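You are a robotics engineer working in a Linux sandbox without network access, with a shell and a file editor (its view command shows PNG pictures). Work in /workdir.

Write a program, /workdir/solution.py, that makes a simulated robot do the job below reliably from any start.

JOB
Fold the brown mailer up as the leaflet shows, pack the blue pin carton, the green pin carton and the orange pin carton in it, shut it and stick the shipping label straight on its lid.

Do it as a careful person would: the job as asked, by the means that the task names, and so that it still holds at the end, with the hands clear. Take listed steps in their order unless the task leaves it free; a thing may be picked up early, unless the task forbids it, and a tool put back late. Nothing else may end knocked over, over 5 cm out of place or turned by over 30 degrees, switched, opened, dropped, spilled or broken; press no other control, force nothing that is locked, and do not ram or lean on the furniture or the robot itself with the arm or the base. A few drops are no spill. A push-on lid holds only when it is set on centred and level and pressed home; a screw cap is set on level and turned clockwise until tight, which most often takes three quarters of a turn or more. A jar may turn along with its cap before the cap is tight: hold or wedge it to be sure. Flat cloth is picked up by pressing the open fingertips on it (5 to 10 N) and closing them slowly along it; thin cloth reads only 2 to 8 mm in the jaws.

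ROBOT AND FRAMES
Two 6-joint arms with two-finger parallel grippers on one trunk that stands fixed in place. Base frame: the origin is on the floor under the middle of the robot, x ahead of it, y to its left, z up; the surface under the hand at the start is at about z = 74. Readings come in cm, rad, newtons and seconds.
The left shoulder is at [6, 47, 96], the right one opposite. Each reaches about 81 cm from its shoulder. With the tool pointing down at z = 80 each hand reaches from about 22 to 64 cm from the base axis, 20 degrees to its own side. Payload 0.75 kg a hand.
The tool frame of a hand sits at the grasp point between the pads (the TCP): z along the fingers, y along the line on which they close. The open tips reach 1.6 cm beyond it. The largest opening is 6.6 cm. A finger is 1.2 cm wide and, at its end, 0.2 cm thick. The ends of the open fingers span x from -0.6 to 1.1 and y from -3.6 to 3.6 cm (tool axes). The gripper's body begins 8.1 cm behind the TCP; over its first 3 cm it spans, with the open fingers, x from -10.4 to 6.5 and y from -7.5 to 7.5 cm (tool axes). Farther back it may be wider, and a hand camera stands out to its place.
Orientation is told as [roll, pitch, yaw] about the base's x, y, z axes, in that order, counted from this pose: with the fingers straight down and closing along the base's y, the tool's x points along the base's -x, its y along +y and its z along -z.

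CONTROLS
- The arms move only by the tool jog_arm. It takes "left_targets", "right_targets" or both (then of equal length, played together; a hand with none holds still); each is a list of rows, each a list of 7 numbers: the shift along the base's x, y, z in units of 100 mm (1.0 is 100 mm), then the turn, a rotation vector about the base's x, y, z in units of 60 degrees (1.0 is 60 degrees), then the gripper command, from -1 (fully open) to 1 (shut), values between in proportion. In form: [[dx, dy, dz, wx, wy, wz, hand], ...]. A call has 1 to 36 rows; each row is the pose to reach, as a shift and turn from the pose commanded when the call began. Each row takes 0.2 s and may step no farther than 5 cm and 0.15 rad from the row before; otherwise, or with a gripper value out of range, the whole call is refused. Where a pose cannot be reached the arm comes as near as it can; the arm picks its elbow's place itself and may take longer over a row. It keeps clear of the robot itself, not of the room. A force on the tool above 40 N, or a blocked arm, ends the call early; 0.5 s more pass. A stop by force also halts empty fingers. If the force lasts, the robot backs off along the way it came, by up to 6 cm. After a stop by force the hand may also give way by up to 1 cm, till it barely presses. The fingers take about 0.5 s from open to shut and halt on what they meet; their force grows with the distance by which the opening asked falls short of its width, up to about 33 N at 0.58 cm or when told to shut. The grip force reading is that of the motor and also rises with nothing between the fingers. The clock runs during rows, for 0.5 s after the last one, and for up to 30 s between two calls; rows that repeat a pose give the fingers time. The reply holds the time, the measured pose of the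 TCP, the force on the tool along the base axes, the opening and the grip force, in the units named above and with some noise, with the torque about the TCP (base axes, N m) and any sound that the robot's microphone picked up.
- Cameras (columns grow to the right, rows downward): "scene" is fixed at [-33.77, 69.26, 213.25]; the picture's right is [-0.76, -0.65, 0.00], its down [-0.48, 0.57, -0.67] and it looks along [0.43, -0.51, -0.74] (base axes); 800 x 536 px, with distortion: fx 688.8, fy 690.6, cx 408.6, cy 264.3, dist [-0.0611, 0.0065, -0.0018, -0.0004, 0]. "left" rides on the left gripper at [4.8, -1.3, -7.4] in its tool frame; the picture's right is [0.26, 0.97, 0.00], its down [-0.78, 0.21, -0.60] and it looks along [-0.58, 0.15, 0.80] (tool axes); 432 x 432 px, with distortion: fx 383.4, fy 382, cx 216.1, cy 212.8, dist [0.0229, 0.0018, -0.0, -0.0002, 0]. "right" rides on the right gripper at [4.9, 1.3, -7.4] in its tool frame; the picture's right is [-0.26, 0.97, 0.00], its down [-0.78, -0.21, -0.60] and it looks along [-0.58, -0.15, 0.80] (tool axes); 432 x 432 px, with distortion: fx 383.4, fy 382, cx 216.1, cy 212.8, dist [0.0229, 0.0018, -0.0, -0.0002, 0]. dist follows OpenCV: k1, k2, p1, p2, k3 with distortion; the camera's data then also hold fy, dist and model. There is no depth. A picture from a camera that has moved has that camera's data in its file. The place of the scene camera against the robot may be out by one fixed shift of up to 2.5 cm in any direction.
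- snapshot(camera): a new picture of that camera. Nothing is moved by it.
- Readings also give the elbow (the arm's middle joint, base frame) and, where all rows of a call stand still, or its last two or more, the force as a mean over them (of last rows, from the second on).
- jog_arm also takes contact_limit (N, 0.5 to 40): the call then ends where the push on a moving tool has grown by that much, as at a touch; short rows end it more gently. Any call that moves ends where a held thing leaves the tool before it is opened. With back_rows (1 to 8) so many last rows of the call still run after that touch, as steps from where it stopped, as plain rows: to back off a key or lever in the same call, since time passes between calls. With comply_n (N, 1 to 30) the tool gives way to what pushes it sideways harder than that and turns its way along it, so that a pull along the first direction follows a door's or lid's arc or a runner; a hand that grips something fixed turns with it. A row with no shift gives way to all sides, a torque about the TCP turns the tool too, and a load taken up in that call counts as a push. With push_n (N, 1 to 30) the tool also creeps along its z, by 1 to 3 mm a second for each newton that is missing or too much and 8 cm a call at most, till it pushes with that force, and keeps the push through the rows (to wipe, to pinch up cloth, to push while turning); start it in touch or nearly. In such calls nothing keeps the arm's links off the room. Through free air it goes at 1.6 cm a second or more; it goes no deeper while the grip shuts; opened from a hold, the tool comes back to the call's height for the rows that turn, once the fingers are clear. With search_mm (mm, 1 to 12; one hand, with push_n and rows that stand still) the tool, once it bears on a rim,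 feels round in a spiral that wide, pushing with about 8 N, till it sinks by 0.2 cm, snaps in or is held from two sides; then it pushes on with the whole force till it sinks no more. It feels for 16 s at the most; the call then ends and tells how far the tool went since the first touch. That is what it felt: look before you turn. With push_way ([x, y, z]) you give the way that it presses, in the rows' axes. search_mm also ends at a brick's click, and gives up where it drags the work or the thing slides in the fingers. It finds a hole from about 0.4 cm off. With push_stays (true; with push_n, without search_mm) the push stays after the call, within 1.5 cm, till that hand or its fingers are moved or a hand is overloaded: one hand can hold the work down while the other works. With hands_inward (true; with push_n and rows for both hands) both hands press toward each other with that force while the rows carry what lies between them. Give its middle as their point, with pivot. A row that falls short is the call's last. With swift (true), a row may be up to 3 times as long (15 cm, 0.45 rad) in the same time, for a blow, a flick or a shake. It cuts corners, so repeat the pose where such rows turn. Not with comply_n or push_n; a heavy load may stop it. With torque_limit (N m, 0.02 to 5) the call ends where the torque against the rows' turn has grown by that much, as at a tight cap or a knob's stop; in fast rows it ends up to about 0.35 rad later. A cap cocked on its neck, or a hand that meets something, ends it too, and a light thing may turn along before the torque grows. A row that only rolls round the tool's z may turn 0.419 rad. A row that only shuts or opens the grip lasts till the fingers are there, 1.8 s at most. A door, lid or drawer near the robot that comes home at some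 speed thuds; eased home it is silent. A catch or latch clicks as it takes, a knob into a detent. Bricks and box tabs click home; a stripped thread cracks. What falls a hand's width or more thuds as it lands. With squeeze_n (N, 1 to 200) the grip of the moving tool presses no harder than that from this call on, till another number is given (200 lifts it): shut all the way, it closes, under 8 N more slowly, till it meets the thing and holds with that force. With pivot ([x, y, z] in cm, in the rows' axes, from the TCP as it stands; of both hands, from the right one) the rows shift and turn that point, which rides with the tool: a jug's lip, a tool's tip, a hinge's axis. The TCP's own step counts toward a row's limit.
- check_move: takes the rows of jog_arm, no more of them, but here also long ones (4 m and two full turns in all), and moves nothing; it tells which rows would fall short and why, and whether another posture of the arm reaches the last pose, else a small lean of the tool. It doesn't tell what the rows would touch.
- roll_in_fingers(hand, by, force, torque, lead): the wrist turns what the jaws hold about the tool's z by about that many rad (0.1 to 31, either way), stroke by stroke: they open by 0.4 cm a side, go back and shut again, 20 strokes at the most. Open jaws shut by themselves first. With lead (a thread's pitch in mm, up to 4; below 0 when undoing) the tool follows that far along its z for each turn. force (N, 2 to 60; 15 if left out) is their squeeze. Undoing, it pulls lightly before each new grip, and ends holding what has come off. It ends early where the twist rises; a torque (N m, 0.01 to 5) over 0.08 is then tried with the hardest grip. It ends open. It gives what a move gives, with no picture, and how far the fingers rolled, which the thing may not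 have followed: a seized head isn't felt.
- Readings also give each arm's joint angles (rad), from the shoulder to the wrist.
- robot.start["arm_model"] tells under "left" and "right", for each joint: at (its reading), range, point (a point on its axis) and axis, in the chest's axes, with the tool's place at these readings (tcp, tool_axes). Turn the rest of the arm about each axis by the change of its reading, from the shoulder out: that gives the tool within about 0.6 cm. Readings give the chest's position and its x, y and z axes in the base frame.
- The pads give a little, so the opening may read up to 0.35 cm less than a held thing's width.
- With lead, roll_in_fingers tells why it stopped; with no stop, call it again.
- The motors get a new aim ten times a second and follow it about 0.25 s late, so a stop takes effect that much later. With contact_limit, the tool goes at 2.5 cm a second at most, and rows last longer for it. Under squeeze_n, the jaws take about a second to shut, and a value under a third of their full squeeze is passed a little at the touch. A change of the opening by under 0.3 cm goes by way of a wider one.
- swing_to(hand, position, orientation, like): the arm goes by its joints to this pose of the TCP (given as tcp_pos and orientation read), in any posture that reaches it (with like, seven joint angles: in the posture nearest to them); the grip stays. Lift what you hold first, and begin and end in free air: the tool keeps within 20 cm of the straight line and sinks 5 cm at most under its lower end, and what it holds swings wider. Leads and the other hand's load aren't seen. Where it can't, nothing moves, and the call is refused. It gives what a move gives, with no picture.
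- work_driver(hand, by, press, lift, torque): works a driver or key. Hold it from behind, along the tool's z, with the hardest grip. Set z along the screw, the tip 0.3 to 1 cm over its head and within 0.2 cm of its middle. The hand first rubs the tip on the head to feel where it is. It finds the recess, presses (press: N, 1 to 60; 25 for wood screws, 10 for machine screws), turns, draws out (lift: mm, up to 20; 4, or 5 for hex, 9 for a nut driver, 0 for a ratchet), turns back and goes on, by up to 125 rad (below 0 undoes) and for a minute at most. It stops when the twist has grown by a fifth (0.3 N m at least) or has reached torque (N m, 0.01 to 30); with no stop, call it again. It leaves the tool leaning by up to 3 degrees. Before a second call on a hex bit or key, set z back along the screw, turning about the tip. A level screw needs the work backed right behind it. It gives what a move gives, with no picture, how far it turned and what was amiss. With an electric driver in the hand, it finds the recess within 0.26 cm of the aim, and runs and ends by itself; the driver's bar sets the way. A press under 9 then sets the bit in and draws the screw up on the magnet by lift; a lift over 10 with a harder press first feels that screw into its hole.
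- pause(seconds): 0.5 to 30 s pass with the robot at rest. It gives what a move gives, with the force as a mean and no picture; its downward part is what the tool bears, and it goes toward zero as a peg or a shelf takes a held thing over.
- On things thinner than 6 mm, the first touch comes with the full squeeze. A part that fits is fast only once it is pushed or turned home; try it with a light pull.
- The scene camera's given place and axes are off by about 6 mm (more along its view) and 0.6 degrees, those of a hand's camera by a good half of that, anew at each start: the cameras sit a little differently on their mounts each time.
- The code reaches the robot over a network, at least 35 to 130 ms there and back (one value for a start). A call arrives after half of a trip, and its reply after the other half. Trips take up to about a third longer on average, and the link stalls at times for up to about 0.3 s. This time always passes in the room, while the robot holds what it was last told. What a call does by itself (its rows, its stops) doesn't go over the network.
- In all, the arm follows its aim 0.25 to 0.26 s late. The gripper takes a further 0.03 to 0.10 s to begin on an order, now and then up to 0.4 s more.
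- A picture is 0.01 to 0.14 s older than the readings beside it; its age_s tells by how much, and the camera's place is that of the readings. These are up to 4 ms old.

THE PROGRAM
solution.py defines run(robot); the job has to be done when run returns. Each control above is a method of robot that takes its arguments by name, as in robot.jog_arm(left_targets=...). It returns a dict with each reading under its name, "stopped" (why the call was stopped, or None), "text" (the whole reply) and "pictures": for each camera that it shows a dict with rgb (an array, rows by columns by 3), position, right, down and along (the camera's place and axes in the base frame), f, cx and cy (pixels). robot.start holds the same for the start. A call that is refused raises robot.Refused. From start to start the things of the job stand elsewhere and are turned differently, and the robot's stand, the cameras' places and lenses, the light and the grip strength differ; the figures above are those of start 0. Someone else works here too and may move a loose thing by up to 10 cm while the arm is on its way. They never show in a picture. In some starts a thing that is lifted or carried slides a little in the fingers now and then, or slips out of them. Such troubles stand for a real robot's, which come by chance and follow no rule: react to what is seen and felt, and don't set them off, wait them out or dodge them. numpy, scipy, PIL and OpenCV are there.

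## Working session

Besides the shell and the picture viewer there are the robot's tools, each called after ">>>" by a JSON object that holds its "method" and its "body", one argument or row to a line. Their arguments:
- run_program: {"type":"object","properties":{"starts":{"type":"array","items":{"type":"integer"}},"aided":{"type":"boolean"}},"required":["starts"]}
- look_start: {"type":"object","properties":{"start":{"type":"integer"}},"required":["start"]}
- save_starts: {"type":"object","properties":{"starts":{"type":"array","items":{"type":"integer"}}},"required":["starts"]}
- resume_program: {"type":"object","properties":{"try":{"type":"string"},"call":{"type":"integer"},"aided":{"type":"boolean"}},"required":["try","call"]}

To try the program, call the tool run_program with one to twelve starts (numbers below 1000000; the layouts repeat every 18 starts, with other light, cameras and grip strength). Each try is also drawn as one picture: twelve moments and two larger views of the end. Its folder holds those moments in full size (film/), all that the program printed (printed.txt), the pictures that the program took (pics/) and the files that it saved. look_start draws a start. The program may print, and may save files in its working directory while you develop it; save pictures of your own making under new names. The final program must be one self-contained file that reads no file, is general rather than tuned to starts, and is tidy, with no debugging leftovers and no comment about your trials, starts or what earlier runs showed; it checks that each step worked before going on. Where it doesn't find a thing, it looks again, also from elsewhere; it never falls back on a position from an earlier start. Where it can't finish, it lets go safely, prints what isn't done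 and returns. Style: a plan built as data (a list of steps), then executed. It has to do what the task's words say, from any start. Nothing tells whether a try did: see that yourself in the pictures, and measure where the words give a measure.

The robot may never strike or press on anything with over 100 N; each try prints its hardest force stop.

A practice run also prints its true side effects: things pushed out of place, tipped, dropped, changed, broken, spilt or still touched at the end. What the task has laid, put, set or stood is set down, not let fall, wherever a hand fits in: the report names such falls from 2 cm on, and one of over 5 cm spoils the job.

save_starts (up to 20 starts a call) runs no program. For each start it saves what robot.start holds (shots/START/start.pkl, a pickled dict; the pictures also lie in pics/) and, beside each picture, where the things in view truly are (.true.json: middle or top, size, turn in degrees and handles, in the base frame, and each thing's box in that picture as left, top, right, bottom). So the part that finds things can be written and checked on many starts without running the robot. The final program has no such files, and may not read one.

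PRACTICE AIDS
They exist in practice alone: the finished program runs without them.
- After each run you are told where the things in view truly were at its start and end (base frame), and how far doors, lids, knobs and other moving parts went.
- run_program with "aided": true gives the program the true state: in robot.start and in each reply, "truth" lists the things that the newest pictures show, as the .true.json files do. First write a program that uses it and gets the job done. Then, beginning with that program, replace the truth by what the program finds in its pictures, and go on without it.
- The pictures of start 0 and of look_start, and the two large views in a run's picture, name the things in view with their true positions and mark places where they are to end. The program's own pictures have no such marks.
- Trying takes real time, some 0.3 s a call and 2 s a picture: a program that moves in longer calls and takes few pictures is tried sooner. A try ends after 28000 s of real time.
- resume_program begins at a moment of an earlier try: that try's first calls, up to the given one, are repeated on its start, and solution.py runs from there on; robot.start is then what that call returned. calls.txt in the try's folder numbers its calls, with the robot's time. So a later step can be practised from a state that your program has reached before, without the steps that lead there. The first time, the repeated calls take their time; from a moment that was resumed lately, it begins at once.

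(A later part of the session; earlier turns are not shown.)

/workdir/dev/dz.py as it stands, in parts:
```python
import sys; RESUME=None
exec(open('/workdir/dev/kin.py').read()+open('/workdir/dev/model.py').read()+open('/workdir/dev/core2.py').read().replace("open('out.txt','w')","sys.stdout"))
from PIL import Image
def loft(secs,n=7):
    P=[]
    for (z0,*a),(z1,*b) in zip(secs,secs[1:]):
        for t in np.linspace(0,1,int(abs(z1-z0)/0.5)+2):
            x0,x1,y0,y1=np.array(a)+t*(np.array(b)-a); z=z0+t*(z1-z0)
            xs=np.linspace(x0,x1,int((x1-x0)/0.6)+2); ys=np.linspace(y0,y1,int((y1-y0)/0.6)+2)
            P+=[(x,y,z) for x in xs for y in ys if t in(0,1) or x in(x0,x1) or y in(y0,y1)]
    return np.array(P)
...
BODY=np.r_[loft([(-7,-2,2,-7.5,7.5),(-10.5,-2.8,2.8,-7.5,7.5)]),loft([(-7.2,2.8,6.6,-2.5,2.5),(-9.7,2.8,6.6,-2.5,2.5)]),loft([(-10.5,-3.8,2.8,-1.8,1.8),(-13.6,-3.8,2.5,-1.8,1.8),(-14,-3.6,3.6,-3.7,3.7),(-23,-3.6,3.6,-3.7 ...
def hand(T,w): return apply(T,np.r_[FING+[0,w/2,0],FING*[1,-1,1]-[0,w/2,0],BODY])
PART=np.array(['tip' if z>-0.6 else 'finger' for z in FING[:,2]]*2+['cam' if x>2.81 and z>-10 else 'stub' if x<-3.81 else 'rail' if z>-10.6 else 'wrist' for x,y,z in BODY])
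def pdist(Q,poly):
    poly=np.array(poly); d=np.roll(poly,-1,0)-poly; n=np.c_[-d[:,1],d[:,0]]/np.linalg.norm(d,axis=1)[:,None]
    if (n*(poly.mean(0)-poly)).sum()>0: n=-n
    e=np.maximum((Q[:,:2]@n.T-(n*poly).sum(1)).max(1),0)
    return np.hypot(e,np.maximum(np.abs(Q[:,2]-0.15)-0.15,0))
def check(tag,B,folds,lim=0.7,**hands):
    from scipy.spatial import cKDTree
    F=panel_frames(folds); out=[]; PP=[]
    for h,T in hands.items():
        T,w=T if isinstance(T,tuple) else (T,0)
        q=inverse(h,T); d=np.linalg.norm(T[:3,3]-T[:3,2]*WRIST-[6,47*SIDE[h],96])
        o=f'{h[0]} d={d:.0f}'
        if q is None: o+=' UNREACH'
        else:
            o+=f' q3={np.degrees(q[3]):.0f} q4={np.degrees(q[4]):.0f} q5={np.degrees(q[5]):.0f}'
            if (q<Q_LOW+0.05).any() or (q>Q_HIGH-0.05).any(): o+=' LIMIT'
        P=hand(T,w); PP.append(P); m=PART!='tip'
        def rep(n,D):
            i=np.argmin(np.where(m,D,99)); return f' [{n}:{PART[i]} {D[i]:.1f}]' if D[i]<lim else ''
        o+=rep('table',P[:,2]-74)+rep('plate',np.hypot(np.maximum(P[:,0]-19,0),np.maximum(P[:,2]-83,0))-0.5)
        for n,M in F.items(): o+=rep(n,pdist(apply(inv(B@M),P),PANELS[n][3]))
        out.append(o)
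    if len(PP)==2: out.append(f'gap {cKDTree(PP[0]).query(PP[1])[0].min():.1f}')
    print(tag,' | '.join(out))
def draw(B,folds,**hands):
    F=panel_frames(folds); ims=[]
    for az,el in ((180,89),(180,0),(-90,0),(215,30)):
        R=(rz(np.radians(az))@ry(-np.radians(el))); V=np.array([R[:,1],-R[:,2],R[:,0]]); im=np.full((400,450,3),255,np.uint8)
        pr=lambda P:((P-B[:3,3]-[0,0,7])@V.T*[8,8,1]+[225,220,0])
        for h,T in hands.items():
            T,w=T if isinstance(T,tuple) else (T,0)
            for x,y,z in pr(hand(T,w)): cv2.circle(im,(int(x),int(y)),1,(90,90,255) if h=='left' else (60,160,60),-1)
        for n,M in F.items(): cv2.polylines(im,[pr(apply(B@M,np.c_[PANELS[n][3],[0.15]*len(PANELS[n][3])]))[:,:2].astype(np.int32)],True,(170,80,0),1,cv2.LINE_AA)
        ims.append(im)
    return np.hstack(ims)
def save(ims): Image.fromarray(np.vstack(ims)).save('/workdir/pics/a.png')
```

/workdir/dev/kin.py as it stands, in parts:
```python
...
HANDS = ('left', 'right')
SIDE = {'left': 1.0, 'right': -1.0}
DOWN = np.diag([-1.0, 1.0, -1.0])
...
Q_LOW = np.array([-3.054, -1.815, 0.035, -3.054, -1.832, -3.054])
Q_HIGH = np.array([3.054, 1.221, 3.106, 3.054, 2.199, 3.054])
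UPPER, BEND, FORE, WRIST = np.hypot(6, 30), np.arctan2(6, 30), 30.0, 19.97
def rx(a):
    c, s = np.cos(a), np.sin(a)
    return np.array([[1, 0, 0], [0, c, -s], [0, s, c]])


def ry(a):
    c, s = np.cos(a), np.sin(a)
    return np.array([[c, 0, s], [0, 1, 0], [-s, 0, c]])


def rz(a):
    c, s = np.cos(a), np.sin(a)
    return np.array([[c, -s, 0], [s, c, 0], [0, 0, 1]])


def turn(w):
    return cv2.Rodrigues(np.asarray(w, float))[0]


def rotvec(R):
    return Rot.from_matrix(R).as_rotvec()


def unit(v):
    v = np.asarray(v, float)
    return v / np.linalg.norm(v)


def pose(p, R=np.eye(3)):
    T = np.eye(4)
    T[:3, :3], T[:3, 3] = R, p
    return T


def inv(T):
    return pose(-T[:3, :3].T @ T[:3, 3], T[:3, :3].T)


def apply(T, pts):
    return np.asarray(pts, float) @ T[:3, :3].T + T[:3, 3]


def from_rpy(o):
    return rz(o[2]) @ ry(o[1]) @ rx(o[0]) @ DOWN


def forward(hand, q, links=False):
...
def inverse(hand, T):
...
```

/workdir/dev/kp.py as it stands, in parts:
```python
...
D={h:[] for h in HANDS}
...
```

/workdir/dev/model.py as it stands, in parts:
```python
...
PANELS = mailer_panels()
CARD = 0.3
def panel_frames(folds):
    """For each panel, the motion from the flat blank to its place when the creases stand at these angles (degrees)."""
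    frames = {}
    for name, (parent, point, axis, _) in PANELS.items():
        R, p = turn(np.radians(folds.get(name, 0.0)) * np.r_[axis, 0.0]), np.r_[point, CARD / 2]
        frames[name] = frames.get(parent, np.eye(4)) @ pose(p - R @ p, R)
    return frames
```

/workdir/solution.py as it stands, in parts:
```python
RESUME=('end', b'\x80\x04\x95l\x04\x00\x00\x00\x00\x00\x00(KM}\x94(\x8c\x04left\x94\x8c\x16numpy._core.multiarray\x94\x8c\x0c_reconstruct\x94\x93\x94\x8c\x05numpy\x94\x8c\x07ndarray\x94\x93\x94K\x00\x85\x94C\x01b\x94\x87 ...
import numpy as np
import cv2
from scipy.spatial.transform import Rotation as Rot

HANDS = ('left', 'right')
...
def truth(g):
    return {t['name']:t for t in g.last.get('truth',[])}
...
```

View /workdir/pics/a.png

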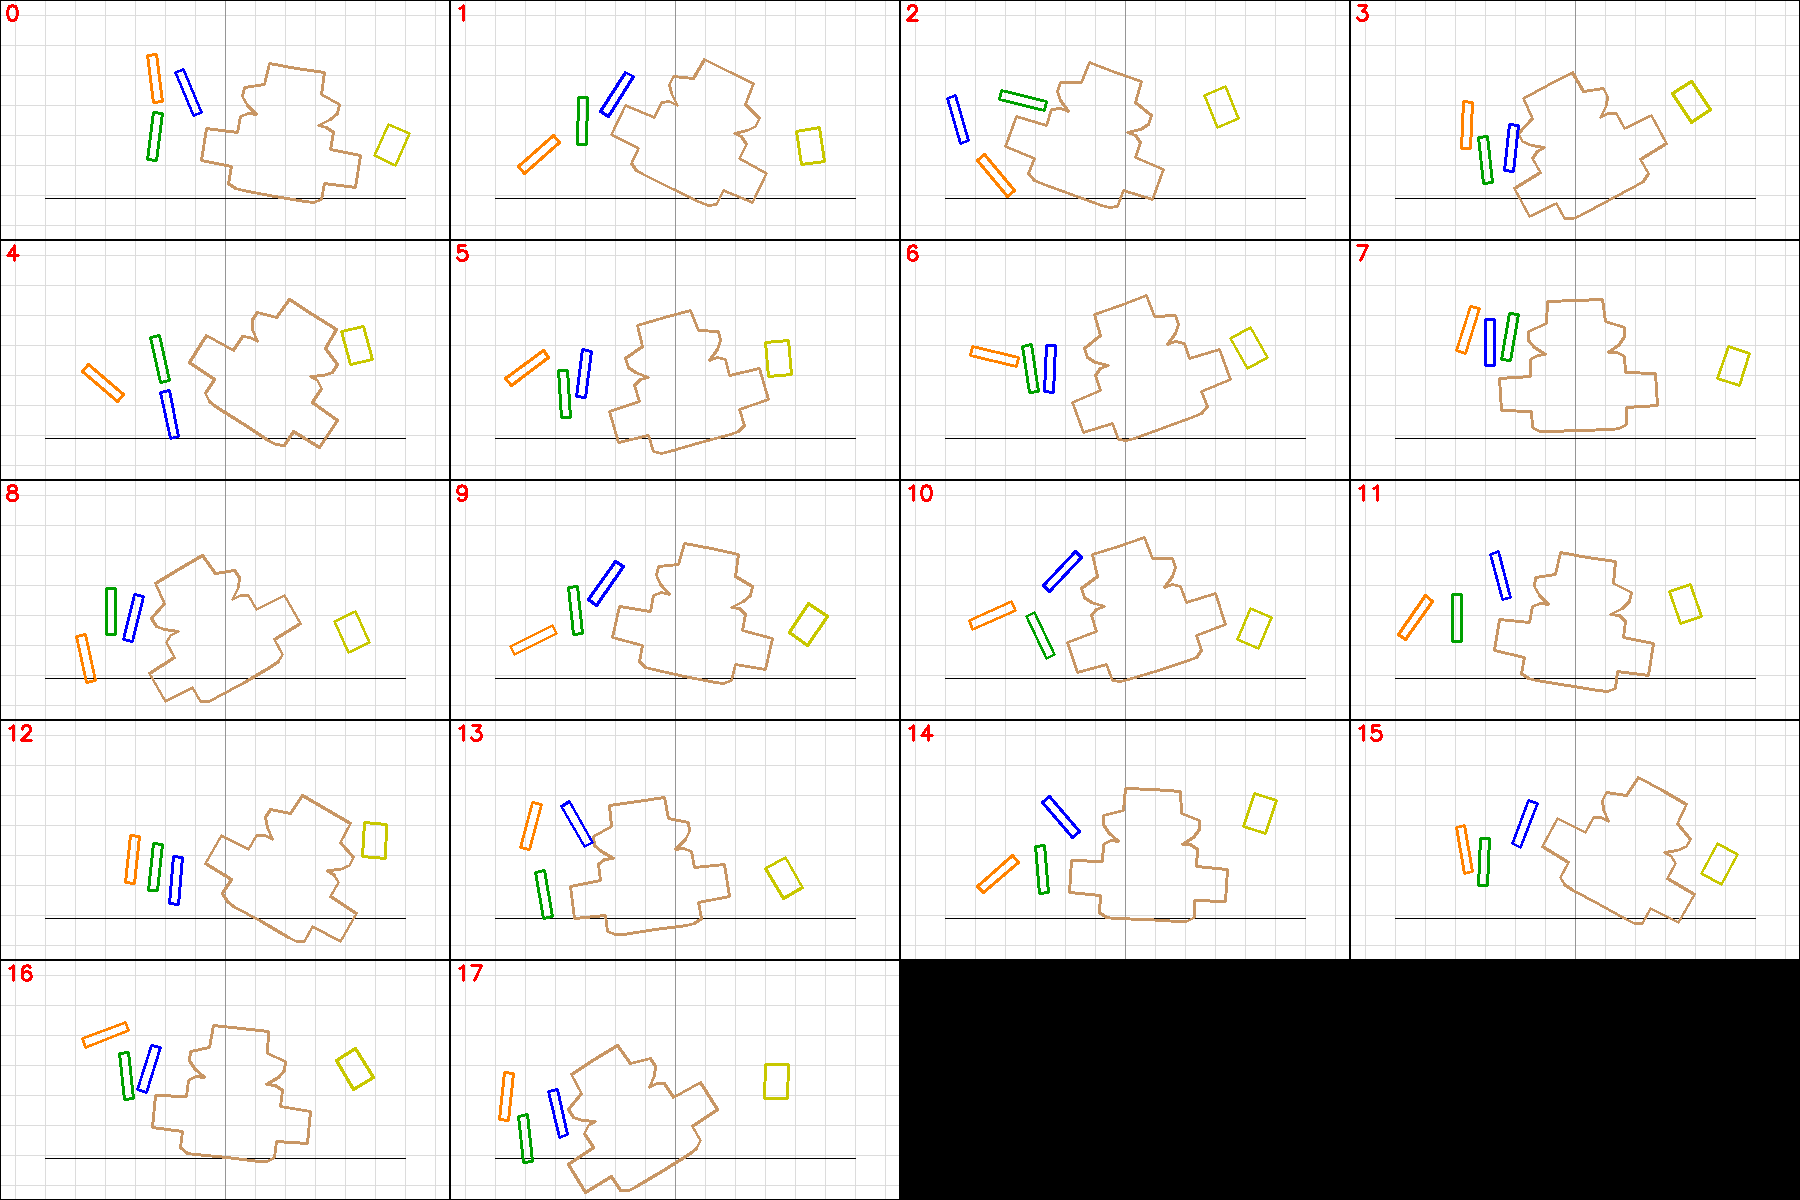

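```bash
cd /workdir/dev; cat > arms.py <<'E'


UP, ZERO = np.array([0, 0, 1.0]), np.zeros(3)
STIFFNESS = np.array([75.0, 265, 227, 70, 108, 15])
PLAY = np.radians([0.3, 0.55, 0.4, 0.17, 0.1, 0.33])
TIP = np.array([0.5, 0, 1.6])


class Trouble(Exception):
    """A step cannot go on as planned."""


def jacobian(hand, q):
    T, J = forward(hand, q), np.zeros((6, 6))
    for j in range(6):
        U = forward(hand, q + 1e-5 * np.eye(6)[j])
        spin = U[:3, :3] @ T[:3, :3].T
        J[:, j] = np.r_[(U[:3, 3] - T[:3, 3]) / 100, spin[2, 1], spin[0, 2], spin[1, 0]] / 1e-5
    return J


def sag(hand, q, J):
    """How far each soft joint has to be aimed beyond q to bear the arm's own weight."""
    T, shoulder, elbow, wrist = forward(hand, q, True)
    centre = T[:3, 3] - T[:3, 2] * 10
    torque = np.array([np.cross(centre - o, 7 * UP) @ J[3:, j] for j, o in enumerate([shoulder, shoulder, elbow] + [wrist] * 3)])
    torque *= [1, 1, 1.4, 1.1, 0.75, 1]
    torque[1] += np.cross(elbow - shoulder, 5.5 * UP) @ J[3:, 1]
    return torque / 100 / [55, 265, 250, 65, 130, 15]


def reachable(hand, T):
    q = inverse(hand, T)
    return q is not None and (q > Q_LOW).all() and (q < Q_HIGH).all()


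def joints(hand, T):
    if not reachable(hand, T):
        raise Trouble(f'the {hand} hand cannot reach {T[:3, 3].round(1)}')
    return inverse(hand, T)


def between(A, B, t):
    return pose(A[:3, 3] + t * (B[:3, 3] - A[:3, 3]), turn(t * rotvec(B[:3, :3] @ A[:3, :3].T)) @ A[:3, :3])


def gap(A, B):
    return np.linalg.norm(A[:3, 3] - B[:3, 3]), np.linalg.norm(rotvec(B[:3, :3] @ A[:3, :3].T))


def tool(along, closing):
    z = unit(along)
    y = unit(np.asarray(closing, float) - z * np.dot(closing, z))
    return np.c_[np.cross(y, z), y, z]


def tip(point, R, spot=TIP):
    """The tool pose with orientation R that brings this spot of the fingers to the point."""
    return pose(np.asarray(point, float) - R @ spot, R)


def shifted(T, by):
    return pose(T[:3, 3] + by, T[:3, :3])


def way(pose=None, push=None, width=None):
    """A waypoint: tool pose, force to exert there and opening of the jaws; None keeps what was."""
    return pose, push, width


class Arms:
    """Drives both soft arms along waypoints, making up for sag, joint friction and the forces they are to exert."""

    def __init__(self, robot):
        self.robot = robot
        self.offset = {h: np.zeros(6) for h in HANDS}
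        self.bias = {h: np.zeros(6) for h in HANDS}
        self.read(robot.start)
        self.aim = {h: self.at(h) for h in HANDS}
        self.push = {h: ZERO for h in HANDS}
        self.width = {h: min(self.opening(h), 6.6) for h in HANDS}
        self.command = {h: pose(forward(h, q + sag(h, q, jacobian(h, q)))[:3, 3], DOWN) for h, q in self.q.items()}

    def read(self, reply):
        self.reply = reply
        self.raw = {h: pose(reply[h + '_tcp_pos'], from_rpy(reply[h + '_orientation'])) for h in HANDS}
        self.q = {h: inverse(h, self.raw[h]) for h in HANDS}

    def at(self, hand):
        return forward(hand, self.q[hand] + self.offset[hand])

    def opening(self, hand):
        return self.reply[hand + '_grip_width']

    def force(self, hand):
        return np.array(self.reply[hand + '_ft_force'])

    def pause(self, seconds):
        self.read(self.robot.pause(seconds=seconds))

    def go(self, step=3.5, angle=0.12, hold=0, free=False, **paths):
        """Plays the hands' waypoints together, at most step cm and angle rad a row; free moves go swiftly by the joints."""
        if free:
            step, angle = 6.0, 0.24
        paths = {h: [way(w) if isinstance(w, np.ndarray) else w for w in (p if isinstance(p, list) else [p])] for h, p in paths.items()}
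        now = {h: (self.aim[h], self.push[h], self.width[h]) for h in HANDS}
        rows = {h: [] for h in HANDS}
        for i in range(max(map(len, paths.values()))):
            goal = {h: tuple(a if b is None else np.asarray(b, float) for a, b in zip(now[h], (paths.get(h, [])[i:] or [way()])[0])) for h in HANDS}
            track = {h: self.track(h, now[h][0], goal[h][0], free) for h in HANDS}
            pace = [np.max([gap(track[h](t), track[h](t + 0.25)) for t in (0, 0.25, 0.5, 0.75)], 0) * 4 / [step, angle] for h in HANDS]
            count = int(max(np.max(pace), *(np.linalg.norm(goal[h][1] - now[h][1]) / 6 for h in HANDS)) - 1e-6) + 1
            for h in HANDS:
                (_, f0, w0), (_, f1, w1) = now[h], goal[h]
                rows[h] += [(track[h](t), f0 + t * (f1 - f0), w0 + t * (w1 - w0)) for t in np.arange(1, count + 1) / count]
            now = goal
        commands = {h: self.commands(h, rows[h] + rows[h][-1:] * hold, h in paths) for h in HANDS}
        for h in HANDS:
            self.aim[h], self.push[h], self.width[h] = now[h]
        for first in range(0, len(commands['left']), 36):
            self.send({h: commands[h][first:first + 36] for h in HANDS}, free)

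    @staticmethod
    def track(hand, A, B, by_joints):
        if not by_joints:
            return lambda t: between(A, B, t)
        qa, qb = joints(hand, A), joints(hand, B)

        def at(t):
            return pose(A[:3, 3] + t * (B[:3, 3] - A[:3, 3]), forward(hand, qa + t * (qb - qa))[:3, :3])
        return at

    def commands(self, hand, rows, moving):
        last_q, last_push, play, out = self.q[hand] + self.offset[hand], self.push[hand], np.zeros(6), []
        for T, push, width in rows:
            q = joints(hand, T)
            J = jacobian(hand, q)
            if moving:
                play = np.clip(play + 3 * (q - last_q) + J[:3].T @ (push - last_push) / STIFFNESS, -PLAY, PLAY)
            last_q, last_push = q, push
            lead = play + sag(hand, q, J) + self.bias[hand] + J[:3].T @ push / STIFFNESS
            out.append((forward(hand, q - self.offset[hand] + lead), float(np.clip(1 - width / 3.3, -1, 1))))
        return out

    def send(self, commands, swift):
        targets = {}
        for h, rows in commands.items():
            start = self.command[h]
            targets[h + '_targets'] = [[*map(float, (T[:3, 3] - start[:3, 3]) / 10), *map(float, rotvec(T[:3, :3] @ start[:3, :3].T) / np.radians(60)), grip]
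                                       for T, grip in rows]
        self.read(self.robot.jog_arm(**targets, swift=swift))
        self.command = {h: rows[-1][0] for h, rows in commands.items()}
        if self.reply['stopped']:
            for h in HANDS:
                self.command[h], self.aim[h], self.push[h] = self.raw[h], self.at(h), ZERO
            raise Trouble(f'the arms were stopped: {self.reply["stopped"]}')

    def settle(self, *hands, within=0.25):
        """Corrects what is left between aim and reading while the hands hang free."""
        off = [h for h in hands if gap(self.at(h), self.aim[h])[0] > within]
        for h in off:
            self.bias[h] = self.bias[h] + 0.6 * (inverse(h, self.aim[h]) - self.offset[h] - self.q[h])
        if off:
            self.go(**{h: self.aim[h] for h in off})
E
cat > devrun.py <<'E'


import pickle, builtins, copy
np.set_printoptions(precision=2,suppress=True,linewidth=200)
if not DRY:
    _out=open('out.txt','w')
    def print(*a,**k): builtins.print(*a,file=_out,flush=True,**k)
OFF={'right':np.radians([-1.2,0.5,-1.0,3.2,-0.7,1.2]),'left':np.radians([0,-0.6,1.2,0,-1.0,-1.0])}
SHORT={'front wall':'front','back wall':'back','lid':'lid','tuck flap':'tuck'}
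for _s in HANDS:
    for _n,_k in(('outer wall','outer'),('wall top','top'),('inner wall','inner'),('front ear','front ear'),('back ear','back ear'),('lid wing','wing')): SHORT[_s+' '+_n]=_s+' '+_k
class Tap:
    def __init__(s,robot): s.r=robot; s.start=robot.start; s.Refused=robot.Refused; s.log=[('start',None,robot.start)]; s.truth={t['name']:t for t in robot.start.get('truth',[])}; s.base=0; s.fresh=set()
    def __getattr__(s,n):
        def f(**k):
            r=getattr(s.r,n)(**k); s.log.append((n,k,r)); s.truth.update({t['name']:t for t in r.get('truth',[])}); s.fresh={t['name'] for t in r.get('truth',[])}
            extra=[l for l in r['text'].split('\n') if l.strip() and not l.startswith(('left_','right_','chest','clock','left joints','right joints','stops so'))]
            if extra and n!='snapshot': print('   !',s.base+len(s.log)-1,extra)
            return r
        return f
def true_folds(job): t=job.arms.robot.truth; return {k:t['brown mailer '+n]['now'] for n,k in SHORT.items() if 'brown mailer '+n in t}
def true_pose(job): m=job.arms.robot.truth['brown mailer']; return pose([m['centre'][0],m['centre'][1],74.0],rz(np.radians(m['yaw']+90)))
def S(job,tag='',*hands):
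    if DRY: return
    a=job.arms; R=a.robot; m=R.truth.get('brown mailer'); ab=lambda k:k if ' ' not in k else k[0].upper()+''.join(w[0] for w in k.split()[1:])
    o=f'[{R.base+len(R.log)-1}] {tag}'
    for h in hands: o+=f' {h[0]}: e{a.at(h)[:3,3]-a.aim[h][:3,3]} F{a.force(h).round(0)} w{a.opening(h)}'
    if m: o+=f" | {m['centre']} y{m['yaw']+90:.0f} t{m['tilt']:.0f} "+' '.join(f"{ab(k)}={v:.0f}" for k,v in true_folds(job).items() if abs(v)>1.5)
    print(o)
def run(robot):
    tap=Tap(robot); job=Job(tap); a=job.arms; marks={}
    if USE_OFF: a.offset=dict(OFF); a.aim={h:a.at(h) for h in HANDS}
    if RESUME:
        tap.base,da,dj,tr=pickle.loads(RESUME[1]); a.__dict__.update(da); job.__dict__.update(dj); tap.truth={**tr,**tap.truth}
    def mark(n):
        marks[n]=pickle.dumps((tap.base+len(tap.log)-1,{k:v for k,v in a.__dict__.items() if k not in('robot','reply','raw','q')},{k:v for k,v in job.__dict__.items() if k not in NOSAVE},tap.truth))
        pickle.dump(marks,open('marks.pkl','wb')); print('==',n,'call',tap.base+len(tap.log)-1,'t',a.reply['clock'])
    try:
        names=['_'.join([p[0].__name__]+[str(x).replace(' ','') for x in p[1:]]) for p in PLAN]
        names=[n+('' if n not in names[:i] else str(names[:i].count(n)+1)) for i,n in enumerate(names)]
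        for n,p in list(zip(names,PLAN))[names.index(RESUME[2]) if RESUME else 0:]:
            mark(n)
            if n==STOP: break
            p[0](job,*p[1:])
        else: mark('end')
    except Exception:
        import traceback; print(traceback.format_exc()[-900:])
    finally: pickle.dump(tap.log,open('log.pkl','wb'))
E
cat > mk.py <<'E'
import sys,pickle,glob
a=sys.argv[1:]; res=None; stop=None
if '%' in a: i=a.index('%'); stop=a[i+1]; a=a[:i]+a[i+2:]
if '@' in a:
    i=a.index('@'); t,m=a[i+1],a[i+2]; first=a[i+3] if len(a)>i+3 else m; a=a[:i]
    d=glob.glob(f'/workdir/runs/{t}*')[0]; M=pickle.load(open(d+'/marks.pkl','rb')); res=(m,M[m],first)
    print('try',d.split('/')[-1],'call',pickle.loads(M[m])[0])
open('/workdir/solution.py','w').write(f'RESUME={res!r}\nDRY=False\nSTOP={stop!r}\n'+''.join(open(f).read() for f in ['kin.py','arms.py','model.py']+a+['devrun.py']))
E
cat > fold1.py <<'E'


TABLE = 74.0
U, V = np.array([1.0, 0, 0]), np.array([0, 1.0, 0])
OTHER = {'left': 'right', 'right': 'left'}
USE_OFF = True
NOSAVE = ('arms',)


def cos(a):
    return np.cos(np.radians(a))


def sin(a):
    return np.sin(np.radians(a))


def leaning(azimuth, lean):
    """The pointing direction of a tool whose wrist leans by so many degrees toward this azimuth."""
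    return -np.array([cos(azimuth) * sin(lean), sin(azimuth) * sin(lean), cos(lean)])


class Job:
    def __init__(self, robot):
        self.arms = Arms(robot)
        self.tray, self.folds, self.lane = None, {}, 3.0

    def look(self):
        if not DRY:
            self.arms.robot.snapshot(camera='scene')
            self.tray, self.folds = true_pose(self), true_folds(self)
            S(self, 'look')

    def aimed(self, point, along, closing, spot=TIP):
        return self.tray @ tip(point, tool(along, closing), spot)

    def toward(self, vector):
        return self.tray[:3, :3] @ vector


def stand_by(job, hand):
    s = SIDE[hand]
    return job.aimed([-5, s * 24, 14], leaning(s * 100, 15), V)


def press(job, force, width=0.0, rise=6.0, **poses):
    arms = job.arms
    arms.go(free=True, **{h: way(shifted(T, rise * UP), ZERO, width) for h, T in poses.items()})
    arms.go(step=2, **{h: shifted(T, 0.6 * UP) for h, T in poses.items()})
    arms.settle(*poses)
    arms.go(step=0.4, **{h: way(T, -6 * UP) for h, T in poses.items()})
    arms.go(**{h: way(arms.at(h), -force * UP) for h in poses})
    S(job, 'press', *poses)


def let_go(job, *hands, rise=8.0):
    arms = job.arms
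    arms.go(**{h: [way(None, ZERO), shifted(arms.aim[h], rise * UP)] for h in hands})


def wall_hold(job, hand):
    s = SIDE[hand]
    return job.aimed([0.5, s * 17.3, CARD], leaning(s * 90, 45), s * U, np.array([1.0, 0, 1.6]))


def base_hold(job, hand):
    s = SIDE[hand]
    return job.aimed([-1.0, s * 5.2, CARD], leaning(s * 115, 10), -V)


def slide(job, goal, hands, carried=()):
    arms, start = job.arms, job.tray
    paths = {}
    for h in hands + carried:
        grip = inv(start) @ arms.aim[h]
        poses = [between(start, goal, t) @ grip for t in np.linspace(0, 1, 5)]
        down = arms.push[h] * UP
        paths[h] = [way(B, down + 0.4 * abs(down[2]) * unit(B[:3, 3] - A[:3, 3])) for A, B in zip(poses, poses[1:])] + [way(None, down)]
    arms.go(step=1.5, angle=0.06, **paths)
    job.tray = goal
    S(job, 'slid', *hands)


def place_blank(job):
    job.look()
    press(job, 10, 4.0, **{h: job.aimed([0, s * 13.5, CARD], leaning(s * 90, 20), s * U, np.array([1.0, 0, 1.6])) for h, s in SIDE.items()})
    slide(job, pose([30, job.lane, TABLE]), HANDS)
    let_go(job, *HANDS)
    job.look()


def lift_edge(job, hand, name, hinge, out, radius, angle, orient, spot, width=0.0, inward=None, load=11.0):
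    """Raises a flap that lies flat: the fingertip presses against its edge and carries it round the crease by friction."""
    arms, holder = job.arms, OTHER[hand]
    hinge, out = np.asarray(hinge, float), np.asarray(out, float)
    axis = np.cross(out, UP)
    inward = -out if inward is None else inward
    slip = np.zeros(3)

    def finger(a, back=0.0, up=0.0):
        spin = turn(axis * np.radians(a))
        return job.tray @ tip(hinge + slip + 0.1 * UP + spin @ (radius * out - 0.1 * UP - back * inward) + up * UP, orient(a), spot)

    def astray():
        return apply(inv(job.tray) @ arms.at(hand), spot) - apply(inv(job.tray) @ finger(0), spot)

    arms.go(free=True, **{hand: way(finger(0, 1.0, 6), ZERO, width)})
    arms.go(step=2, **{hand: finger(0, 1.0, 0.6)})
    arms.settle(hand, within=0.2)
    arms.go(step=0.4, **{hand: way(finger(0, 1.0), -7 * UP)})
    slip += astray() * UP
    S(job, f'land {slip}', hand)
    down, thrust = arms.push[holder] * UP, load * job.toward(inward)
    arms.go(step=0.3, **{hand: way(finger(0), thrust - 5 * UP), holder: way(None, down - 0.6 * thrust)})
    slip += inward * (astray() @ inward)
    arms.go(**{hand: way(finger(0), thrust - 1.5 * UP)})
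    slip += inward * (astray() @ inward)
    S(job, f'load {slip}', hand)
    path, counter = [], []
    for a in np.linspace(0, angle, int(angle / 6) + 1)[1:]:
        push = job.toward(turn(axis * np.radians(a)) @ (load * inward + 2 * UP))
        path.append(way(finger(a), push))
        counter.append(way(None, down - 0.6 * thrust * max(cos(a), 0)))
    job.moving = [name]
    arms.go(step=1, **{hand: path, holder: counter})
    job.folds[name] = angle
    S(job, 'up', hand)
    arms.go(step=1.5, **{hand: [way(None, ZERO), finger(angle, 1.5, 1.5), finger(angle, 1.5, 5)], holder: way(None, down)})
    job.folds[name] = angle / 2
    job.moving = []
    S(job, 'off', hand)


def lift_tuck(job):
    press(job, 18, right=job.aimed([21.3, -4.5, CARD], leaning(-135, 42), [1, -1, 0], np.array([1.0, 0, 1.6])))
    inward = -np.array([cos(55), sin(55), 0])
    across = np.cross(UP, inward)

    def orient(a):
        return turn(-V * np.radians(0.15 * a)) @ turn(across * np.radians(-12)) @ tool(leaning(145, 28), -inward)
    lift_edge(job, 'left', 'tuck', [23.88, 8.77, 0], U, 5.58, 115, orient, np.array([1.0, -0.2, 1.6]), inward=inward)
    let_go(job, 'right')
    job.look()


def tuck_grip(job, back, tilt, depth=4.0):
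    edge = np.array([cos(tilt), 0, sin(tilt)])
    point = np.array([5.65 + 18.23 * cos(back), 3.0, 0.15 + 18.23 * sin(back)]) + depth * edge
    return job.aimed(point, -edge - 0.6 * V, np.cross(edge, V), np.array([0.5, 0, 1.2]))


def raise_back(job):
    arms = job.arms
    grip = tuck_grip(job, 0, 90, 3.8)
    arms.go(free=True, left=way(shifted(grip, job.toward([1.2, 2, 6])), ZERO, 6.0), right=stand_by(job, 'right'))
    press(job, 14, 5.0, right=wall_hold(job, 'right'))
    job.moving = ['tuck']
    arms.go(step=2, left=shifted(tuck_grip(job, 0, 90, 2.8), job.toward([1.2, 0, 0])))
    arms.go(step=0.5, left=[way(grip, None, 0.0)], hold=2)
    S(job, 'pinched', 'left')
    job.moving = ['tuck', 'lid', 'back']
    arms.go(step=2.5, left=[tuck_grip(job, a, 90, 3.8) for a in range(10, 91, 10)])
    job.folds.update(back=90, tuck=0)
    S(job, 'upright', 'left', 'right')
    slide(job, pose([43, job.lane, TABLE]), ('right',), ('left',))
    arms.go(step=2.5, left=[tuck_grip(job, a, 90 + 0.45 * (a - 90), 3.8) for a in range(100, 141, 10)])
    job.folds.update(back=140, tuck=-28)
    S(job, 'over', 'left', 'right')
    arms.pause(4)
    arms.go(step=2.5, left=[tuck_grip(job, a, 90 + 0.45 * (a - 90), 3.8) for a in range(130, 79, -10)])
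    job.folds.update(back=82, tuck=0)
    S(job, 'back', 'left', 'right')
    arms.go(left=way(None, None, 4.0), hold=2)
    arms.go(left=shifted(arms.aim['left'], -5 * arms.aim['left'][:3, 2]), right=[way(None, ZERO), shifted(arms.aim['right'], job.toward([0, -4, 8]))])
    job.moving = []
    arms.go(free=True, left=[shifted(arms.aim['left'], job.toward([-10, 16, 0])), stand_by(job, 'left')], right=stand_by(job, 'right'))
    job.look()


def lift_front(job):
    press(job, 18, left=job.aimed([-1.5, 1.8, CARD], leaning(90, 38), -V, np.array([0.5, -0.2, 1.6])))

    def orient(a):
        return ry(-np.radians(10 + 0.15 * min(a, 90))) @ tool(leaning(-90, 18), -U)
    lift_edge(job, 'right', 'front', [-5.65, -2.8, 0], -U, 7.3, 90, orient, np.array([1.0, -0.2, 1.6]))
    arms = job.arms
    arms.go(left=[way(None, ZERO), shifted(arms.aim['left'], job.toward([0, 8, 8]))])
    job.look()


def bend_front(job):
    arms = job.arms
    press(job, 16, 5.0, left=wall_hold(job, 'left'))

    def finger(a, r=5.5, off=0.45):
        return job.aimed([-5.65 - r * cos(a) - off * sin(a), 5.0, 0.15 + r * sin(a) - off * cos(a)], [0.42, 0.3, -1], -U)
    start = job.folds['front']
    arms.go(free=True, right=way(shifted(finger(start, 7.5, 2), 6 * UP), ZERO, 0.0))
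    arms.go(step=2, right=[finger(start, 7.5, 2), finger(start, 5.5, 1.5)])
    job.moving = ['front']
    arms.go(step=1.2, right=[finger(a) for a in np.linspace(start, 140, 9)])
    job.folds['front'] = 140
    S(job, 'over', 'left', 'right')
    arms.pause(4)
    arms.go(step=1.5, right=[finger(a) for a in (120, 100, 80)] + [finger(75, 5.5, 1.5), shifted(finger(75, 5.5, 1.5), 6 * UP)])
    job.folds['front'] = 83
    job.moving = []
    job.look()


def ear_finger(job, hand, wall, a, up=0.0):
    s, w = SIDE[hand], 1 if wall == 'back' else -1
    frame = panel_frames(job.folds)[wall]
    point = apply(frame, [w * (5.65 + 4.6), s * (10.49 + 3.8 * cos(a)), 0.15 + 3.8 * sin(a)]) + up * UP
    t = np.clip(a / 170, 0, 1)
    along = leaning(s * (100 + 45 * t), 42 - 10 * t) if wall == 'back' else leaning(s * 125, 22)
    return job.aimed(point, along, s * U + V * t * 0.8)


def fold_ears(job, hand):
    arms, s = job.arms, SIDE[hand]
    let_go(job, *[h for h in HANDS if arms.push[h].any()])
    arms.go(free=True, **{h: stand_by(job, h) for h in HANDS})
    press(job, 16, 5.0, **{OTHER[hand]: wall_hold(job, OTHER[hand])})
    for wall in ('front', 'back'):
        name = f'{hand} {wall} ear'
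        start = ear_finger(job, hand, wall, -25)
        outside = shifted(start, job.toward([0, s * 5, 3]))
        arms.go(free=True, **{hand: [way(shifted(outside, job.toward([-3, s * 2, 4])), ZERO, 0.0), outside]})
        job.moving = [name, wall]
        arms.go(step=1.3, **{hand: [ear_finger(job, hand, wall, a) for a in (-25, 0, 20, 40, 60, 80, 100, 120, 140, 160, 175)]})
        job.folds[name] = 165
        S(job, name, hand)
        arms.pause(2)
        arms.go(step=1.5, **{hand: [ear_finger(job, hand, wall, 140), ear_finger(job, hand, wall, 110, 1), shifted(ear_finger(job, hand, wall, 100, 6), job.toward([-2, 0, 0]))]})
        job.folds[name] = 92
        job.moving = []
        S(job, 'off', hand)
    job.look()


def roll_side(job, hand):
    arms, s, holder = job.arms, SIDE[hand], OTHER[hand]
    let_go(job, *[h for h in HANDS if arms.push[h].any()])
    arms.go(free=True, **{h: stand_by(job, h) for h in HANDS})
    press(job, 18, rise=11, **{holder: base_hold(job, holder)})

    def orient(a):
        return rx(-s * np.radians(8 + 0.15 * min(a, 90))) @ tool(leaning(180, 8), -V)
    lift_edge(job, hand, hand + ' inner', [-0.5, s * 18.6, 0], s * V, 7.37, 100, orient, np.array([1.0, -s * 1.5, 1.6]), width=3.0)
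    job.look()

    def finger(outer, inner, r, tilt, width=0.0, off=0.4):
        flap = outer + inner
        point = [-0.8, s * (10.82 + 7.75 * cos(outer) + r * cos(flap) + off * sin(flap)), 0.15 + 7.75 * sin(outer) + r * sin(flap) - off * cos(flap)]
        return way(job.tray @ tip(point, rx(-s * np.radians(tilt)) @ tool(leaning(180, 10), -V), TIP + [0, s * width / 2, 0]), None, width)
    start = job.folds[hand + ' inner'] + job.folds.get(hand + ' top', 0)
    arms.go(step=2.5, **{hand: [finger(0, start, 11, 22, off=2), finger(0, start, 7.5, 22, off=2), finger(0, start, 4.5, 22, off=1.5)]})
    job.moving = [hand + ' inner', hand + ' outer', hand + ' top']
    for stage in ([finger(0, 80, 4.5, 22), finger(15, 85, 4.6, 22), finger(30, 85, 4.6, 20)], [finger(a, 85, 4.8, 15) for a in (45, 60, 75, 90)]):
        arms.go(step=1.2, **{hand: stage})
        S(job, 'outer', hand)
    job.folds.update({hand + ' outer': 90, hand + ' inner': 85})
    arms.go(step=1.2, angle=0.04, **{hand: [finger(90, 85, 5, 3, 3.3), finger(90, 85, 5.2, 0, 6.6)]})
    S(job, 'opened', hand)

    def jaws(z, width, v):
        return way(job.aimed([-0.8, s * v, z], leaning(180, 10), -V), None, width)
    arms.go(step=1.2, **{hand: jaws(3.5, 6.6, 8.7)})
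    job.folds[hand + ' inner'] = 135
    S(job, 'down', hand)
    arms.go(step=0.4, hold=3, **{hand: jaws(3.0, 0.0, 10.47)})
    job.folds.update({hand + ' top': 90, hand + ' inner': 90})
    S(job, 'squeezed', hand)
    arms.go(hold=1, **{hand: jaws(3.0, 3.0, 10.47)})
    arms.go(**{hand: jaws(11, 3.0, 10.47)})
    job.moving = []
    job.look()


def carton_grip(centre, yaw, hand='left'):
    for lean in range(0, 41, 5):
        best = []
        for flip in (0, 180):
            long = np.array([cos(yaw + flip), sin(yaw + flip), 0])
            home = np.sign(long @ (np.array([6, 47, 0]) - centre))
            T = tip([centre[0], centre[1], TABLE + 0.45], tool(-UP - np.tan(np.radians(lean)) * home * long, np.cross(UP, long)))
            if reachable(hand, T) and reachable(hand, shifted(T, 8 * UP + 1.5 * unit(T[:3, 3] - [6, 47, 96]))):
                best.append((abs(inverse(hand, T)[5]), flip, T))
        if best:
            return min(best)[2]


def park(job):
    arms = job.arms
    job.look()
    if DRY:
        return
    things = sorted((t for n, t in arms.robot.truth.items() if n.endswith('carton')), key=lambda t: -t['centre'][1])
    for t, x in zip(things, (42, 34, 26)):
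        c = np.array(t['centre'])
        grip = carton_grip(c, t['yaw'])
        arms.go(free=True, left=way(shifted(grip, 7 * UP), ZERO, 5.5))
        arms.go(step=2, left=grip)
        arms.go(left=way(None, None, 0.0), hold=3)
        S(job, t['name'], 'left')
        held = inv(pose(c, rz(np.radians(t['yaw'])))) @ grip
        spots = [pose([x, 48, c[2] + 0.15], rz(np.radians(a))) @ held for a in (90, -90)]
        spot = min((T for T in spots if reachable('left', T)), key=lambda T: abs(inverse('left', T)[5] - inverse('left', grip)[5]))
        arms.go(left=shifted(grip, 6 * UP))
        arms.go(free=True, left=shifted(spot, 5 * UP))
        arms.go(step=2, left=spot)
        arms.go(left=way(None, None, 5.0), hold=2)
        arms.go(left=shifted(spot, 6 * UP))
    job.look()


PLAN = [(park,), (place_blank,), (lift_tuck,), (raise_back,), (lift_front,), (bend_front,), (fold_ears, 'right'), (fold_ears, 'left'), (roll_side, 'left'), (roll_side, 'right')]
E
cat > dry.py <<'E'
import sys
from scipy.spatial import cKDTree
from PIL import Image
DRY=True; RESUME=None; STOP=None
src=open('/workdir/dev/dz.py').read()
exec(''.join(open('/workdir/dev/'+f).read() for f in ['kin.py','arms.py','model.py']+sys.argv[1].split(',')+['devrun.py']))
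exec(src[src.index('def loft'):].replace('def hand(','def handpts(').replace('=hand(T,w)','=handpts(T,w)').replace('pr(hand(T,w))','pr(handpts(T,w))'))
class Fake:
    Refused=ValueError; truth={}
    start={'left_tcp_pos':[34.3,8.5,101],'right_tcp_pos':[33,-25,107],'left_orientation':[0,0,0],'right_orientation':[0,0,0],'left_grip_width':6.6,'right_grip_width':6.6,'clock':0}
clock=[0]; ROWS={}; ims=[]; DRAW=[int(x) for x in sys.argv[3].split(',')] if len(sys.argv)>3 else []; count=[0]
_commands=Arms.commands
def commands(s,h,rows,moving): ROWS[h]=(rows,moving); return _commands(s,h,rows,moving)
Arms.commands=commands
_go=Arms.go
def go(s,**k):
    before=dict(job.folds); _go(s,**k); count[0]+=1
    mv=set(getattr(job,'moving',[]))
    for n,(p,*_) in PANELS.items():
        if p in mv and not p in('front','back') or (p in mv and p=='back' and 'lid' in mv) or (p in mv and p=='front' and len(mv)==1): mv.add(n)
    F=panel_frames(job.folds); worst={}; m=PART!='tip'
    def rep(k,D,i): 
        j=np.argmin(np.where(m,D,99))
        if D[j]<worst.get(k,(0.7,))[0]: worst[k]=(D[j],PART[j],i)
    n=len(ROWS['left'][0])
    for i in range(n):
        PP={}
        for h in HANDS:
            T,f,w=ROWS[h][0][i]; P=PP[h]=handpts(T,w)
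            if not ROWS[h][1]: continue
            q=inverse(h,T); d=np.linalg.norm(T[:3,3]-T[:3,2]*WRIST-[6,47*SIDE[h],96])
            if d>58.5: worst[h[0]+' far']=min(worst.get(h[0]+' far',(0,)),(-d,'',i))
            if q[4]<0.3: worst[h[0]+' sing']=min(worst.get(h[0]+' sing',(9,)),(q[4],'',i))
            if abs(q[5])>2.9 or q[4]>2.1 or abs(q[3])>2.8: worst[h[0]+' lim']=(0,str(q),i)
            rep(h[0]+' table',P[:,2]-74,i); rep(h[0]+' plate',np.hypot(np.maximum(P[:,0]-19,0),np.maximum(P[:,2]-83,0))-0.5,i)
            rep(h[0]+' feeder',np.hypot(np.maximum(P[:,1]-(job.lane-33),0),np.maximum(P[:,2]-81.6,0)),i) if getattr(job,'feeder_check',True) else 0
            for nm,M in F.items():
                if nm not in mv: rep(h[0]+' '+nm,pdist(apply(inv(job.tray@M),P),PANELS[nm][3]),i)
        g=cKDTree(PP['left']).query(PP['right'],distance_upper_bound=3)[0].min()
        if g<worst.get('hands',(1.8,))[0]: worst['hands']=(g,'',i)
    if worst: print(f'  #{count[0]} line {sys._getframe(1).f_lineno-LINE0} {sys._getframe(1).f_code.co_name} n={n}:',' '.join(f'[{k} {v[0]:.1f} {v[1]}@{v[2]}]' for k,v in worst.items()))
    if count[0] in DRAW: PEND.append(1)
PEND=[]
def flush():
    if PEND: PEND.clear(); ims.append(draw(job.tray,job.folds,**{h:(job.arms.aim[h],job.arms.width[h]) for h in HANDS}))
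def S(job,tag='',*hands):
    flush()
    if getattr(job,'moving',[]):
        import io,contextlib; b=io.StringIO()
        with contextlib.redirect_stdout(b): check('',job.tray,job.folds,**{h:(job.arms.aim[h],job.arms.width[h]) for h in HANDS})
        if '[' in b.getvalue(): print(f'    at #{count[0]}',tag,b.getvalue().strip())
LINE0=''.join(open('/workdir/dev/'+f).read() for f in ['kin.py','arms.py','model.py']).count('\n')
Arms.go=go
def send(s,c,swift):
    for h in HANDS:
        prev=s.command[h]
        for T,_ in c[h]:
            d,a=gap(prev,T); prev=T
            if d>(15 if swift else 5) or a>(0.45 if swift else 0.15): print('  ROW TOO LONG',count[0]+1,h,round(d,1),round(a,2))
        s.command[h]=prev; s.q[h]=inverse(h,s.aim[h])
    clock[0]+=0.2*len(c['left'])+0.65
Arms.send=send
Arms.pause=lambda s,seconds: clock.__setitem__(0,clock[0]+seconds)
job=Job(Fake()); job.lane=float(sys.argv[2]); job.tray=pose([32,job.lane,74])
for p in PLAN:
    print('==',p[0].__name__,p[1:],round(clock[0]),'#',count[0]); p[0](job,*p[1:])
print('end',clock[0])
if ims: save(ims)
E
python3 dry.py fold1.py 3 2>&1 | tail -60
```

```text
== park () 0 # 0
== place_blank () 0 # 0
== lift_tuck () 9 # 6
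Traceback (most recent call last):
  File "/workdir/dev/dry.py", line 66, in <module>
    print('==',p[0].__name__,p[1:],round(clock[0]),'#',count[0]); p[0](job,*p[1:])
                                                                  ~~~~^^^^^^^^^^^^
  File "<string>", line 420, in lift_tuck
  File "<string>", line 333, in press
  File "/workdir/dev/dry.py", line 17, in go
    before=dict(job.folds); _go(s,**k); count[0]+=1
                            ~~~^^^^^^^
  File "<string>", line 194, in go
  File "<string>", line 211, in track
  File "<string>", line 123, in joints
Trouble: the right hand cannot reach [50.  -2.8 80.8]
```

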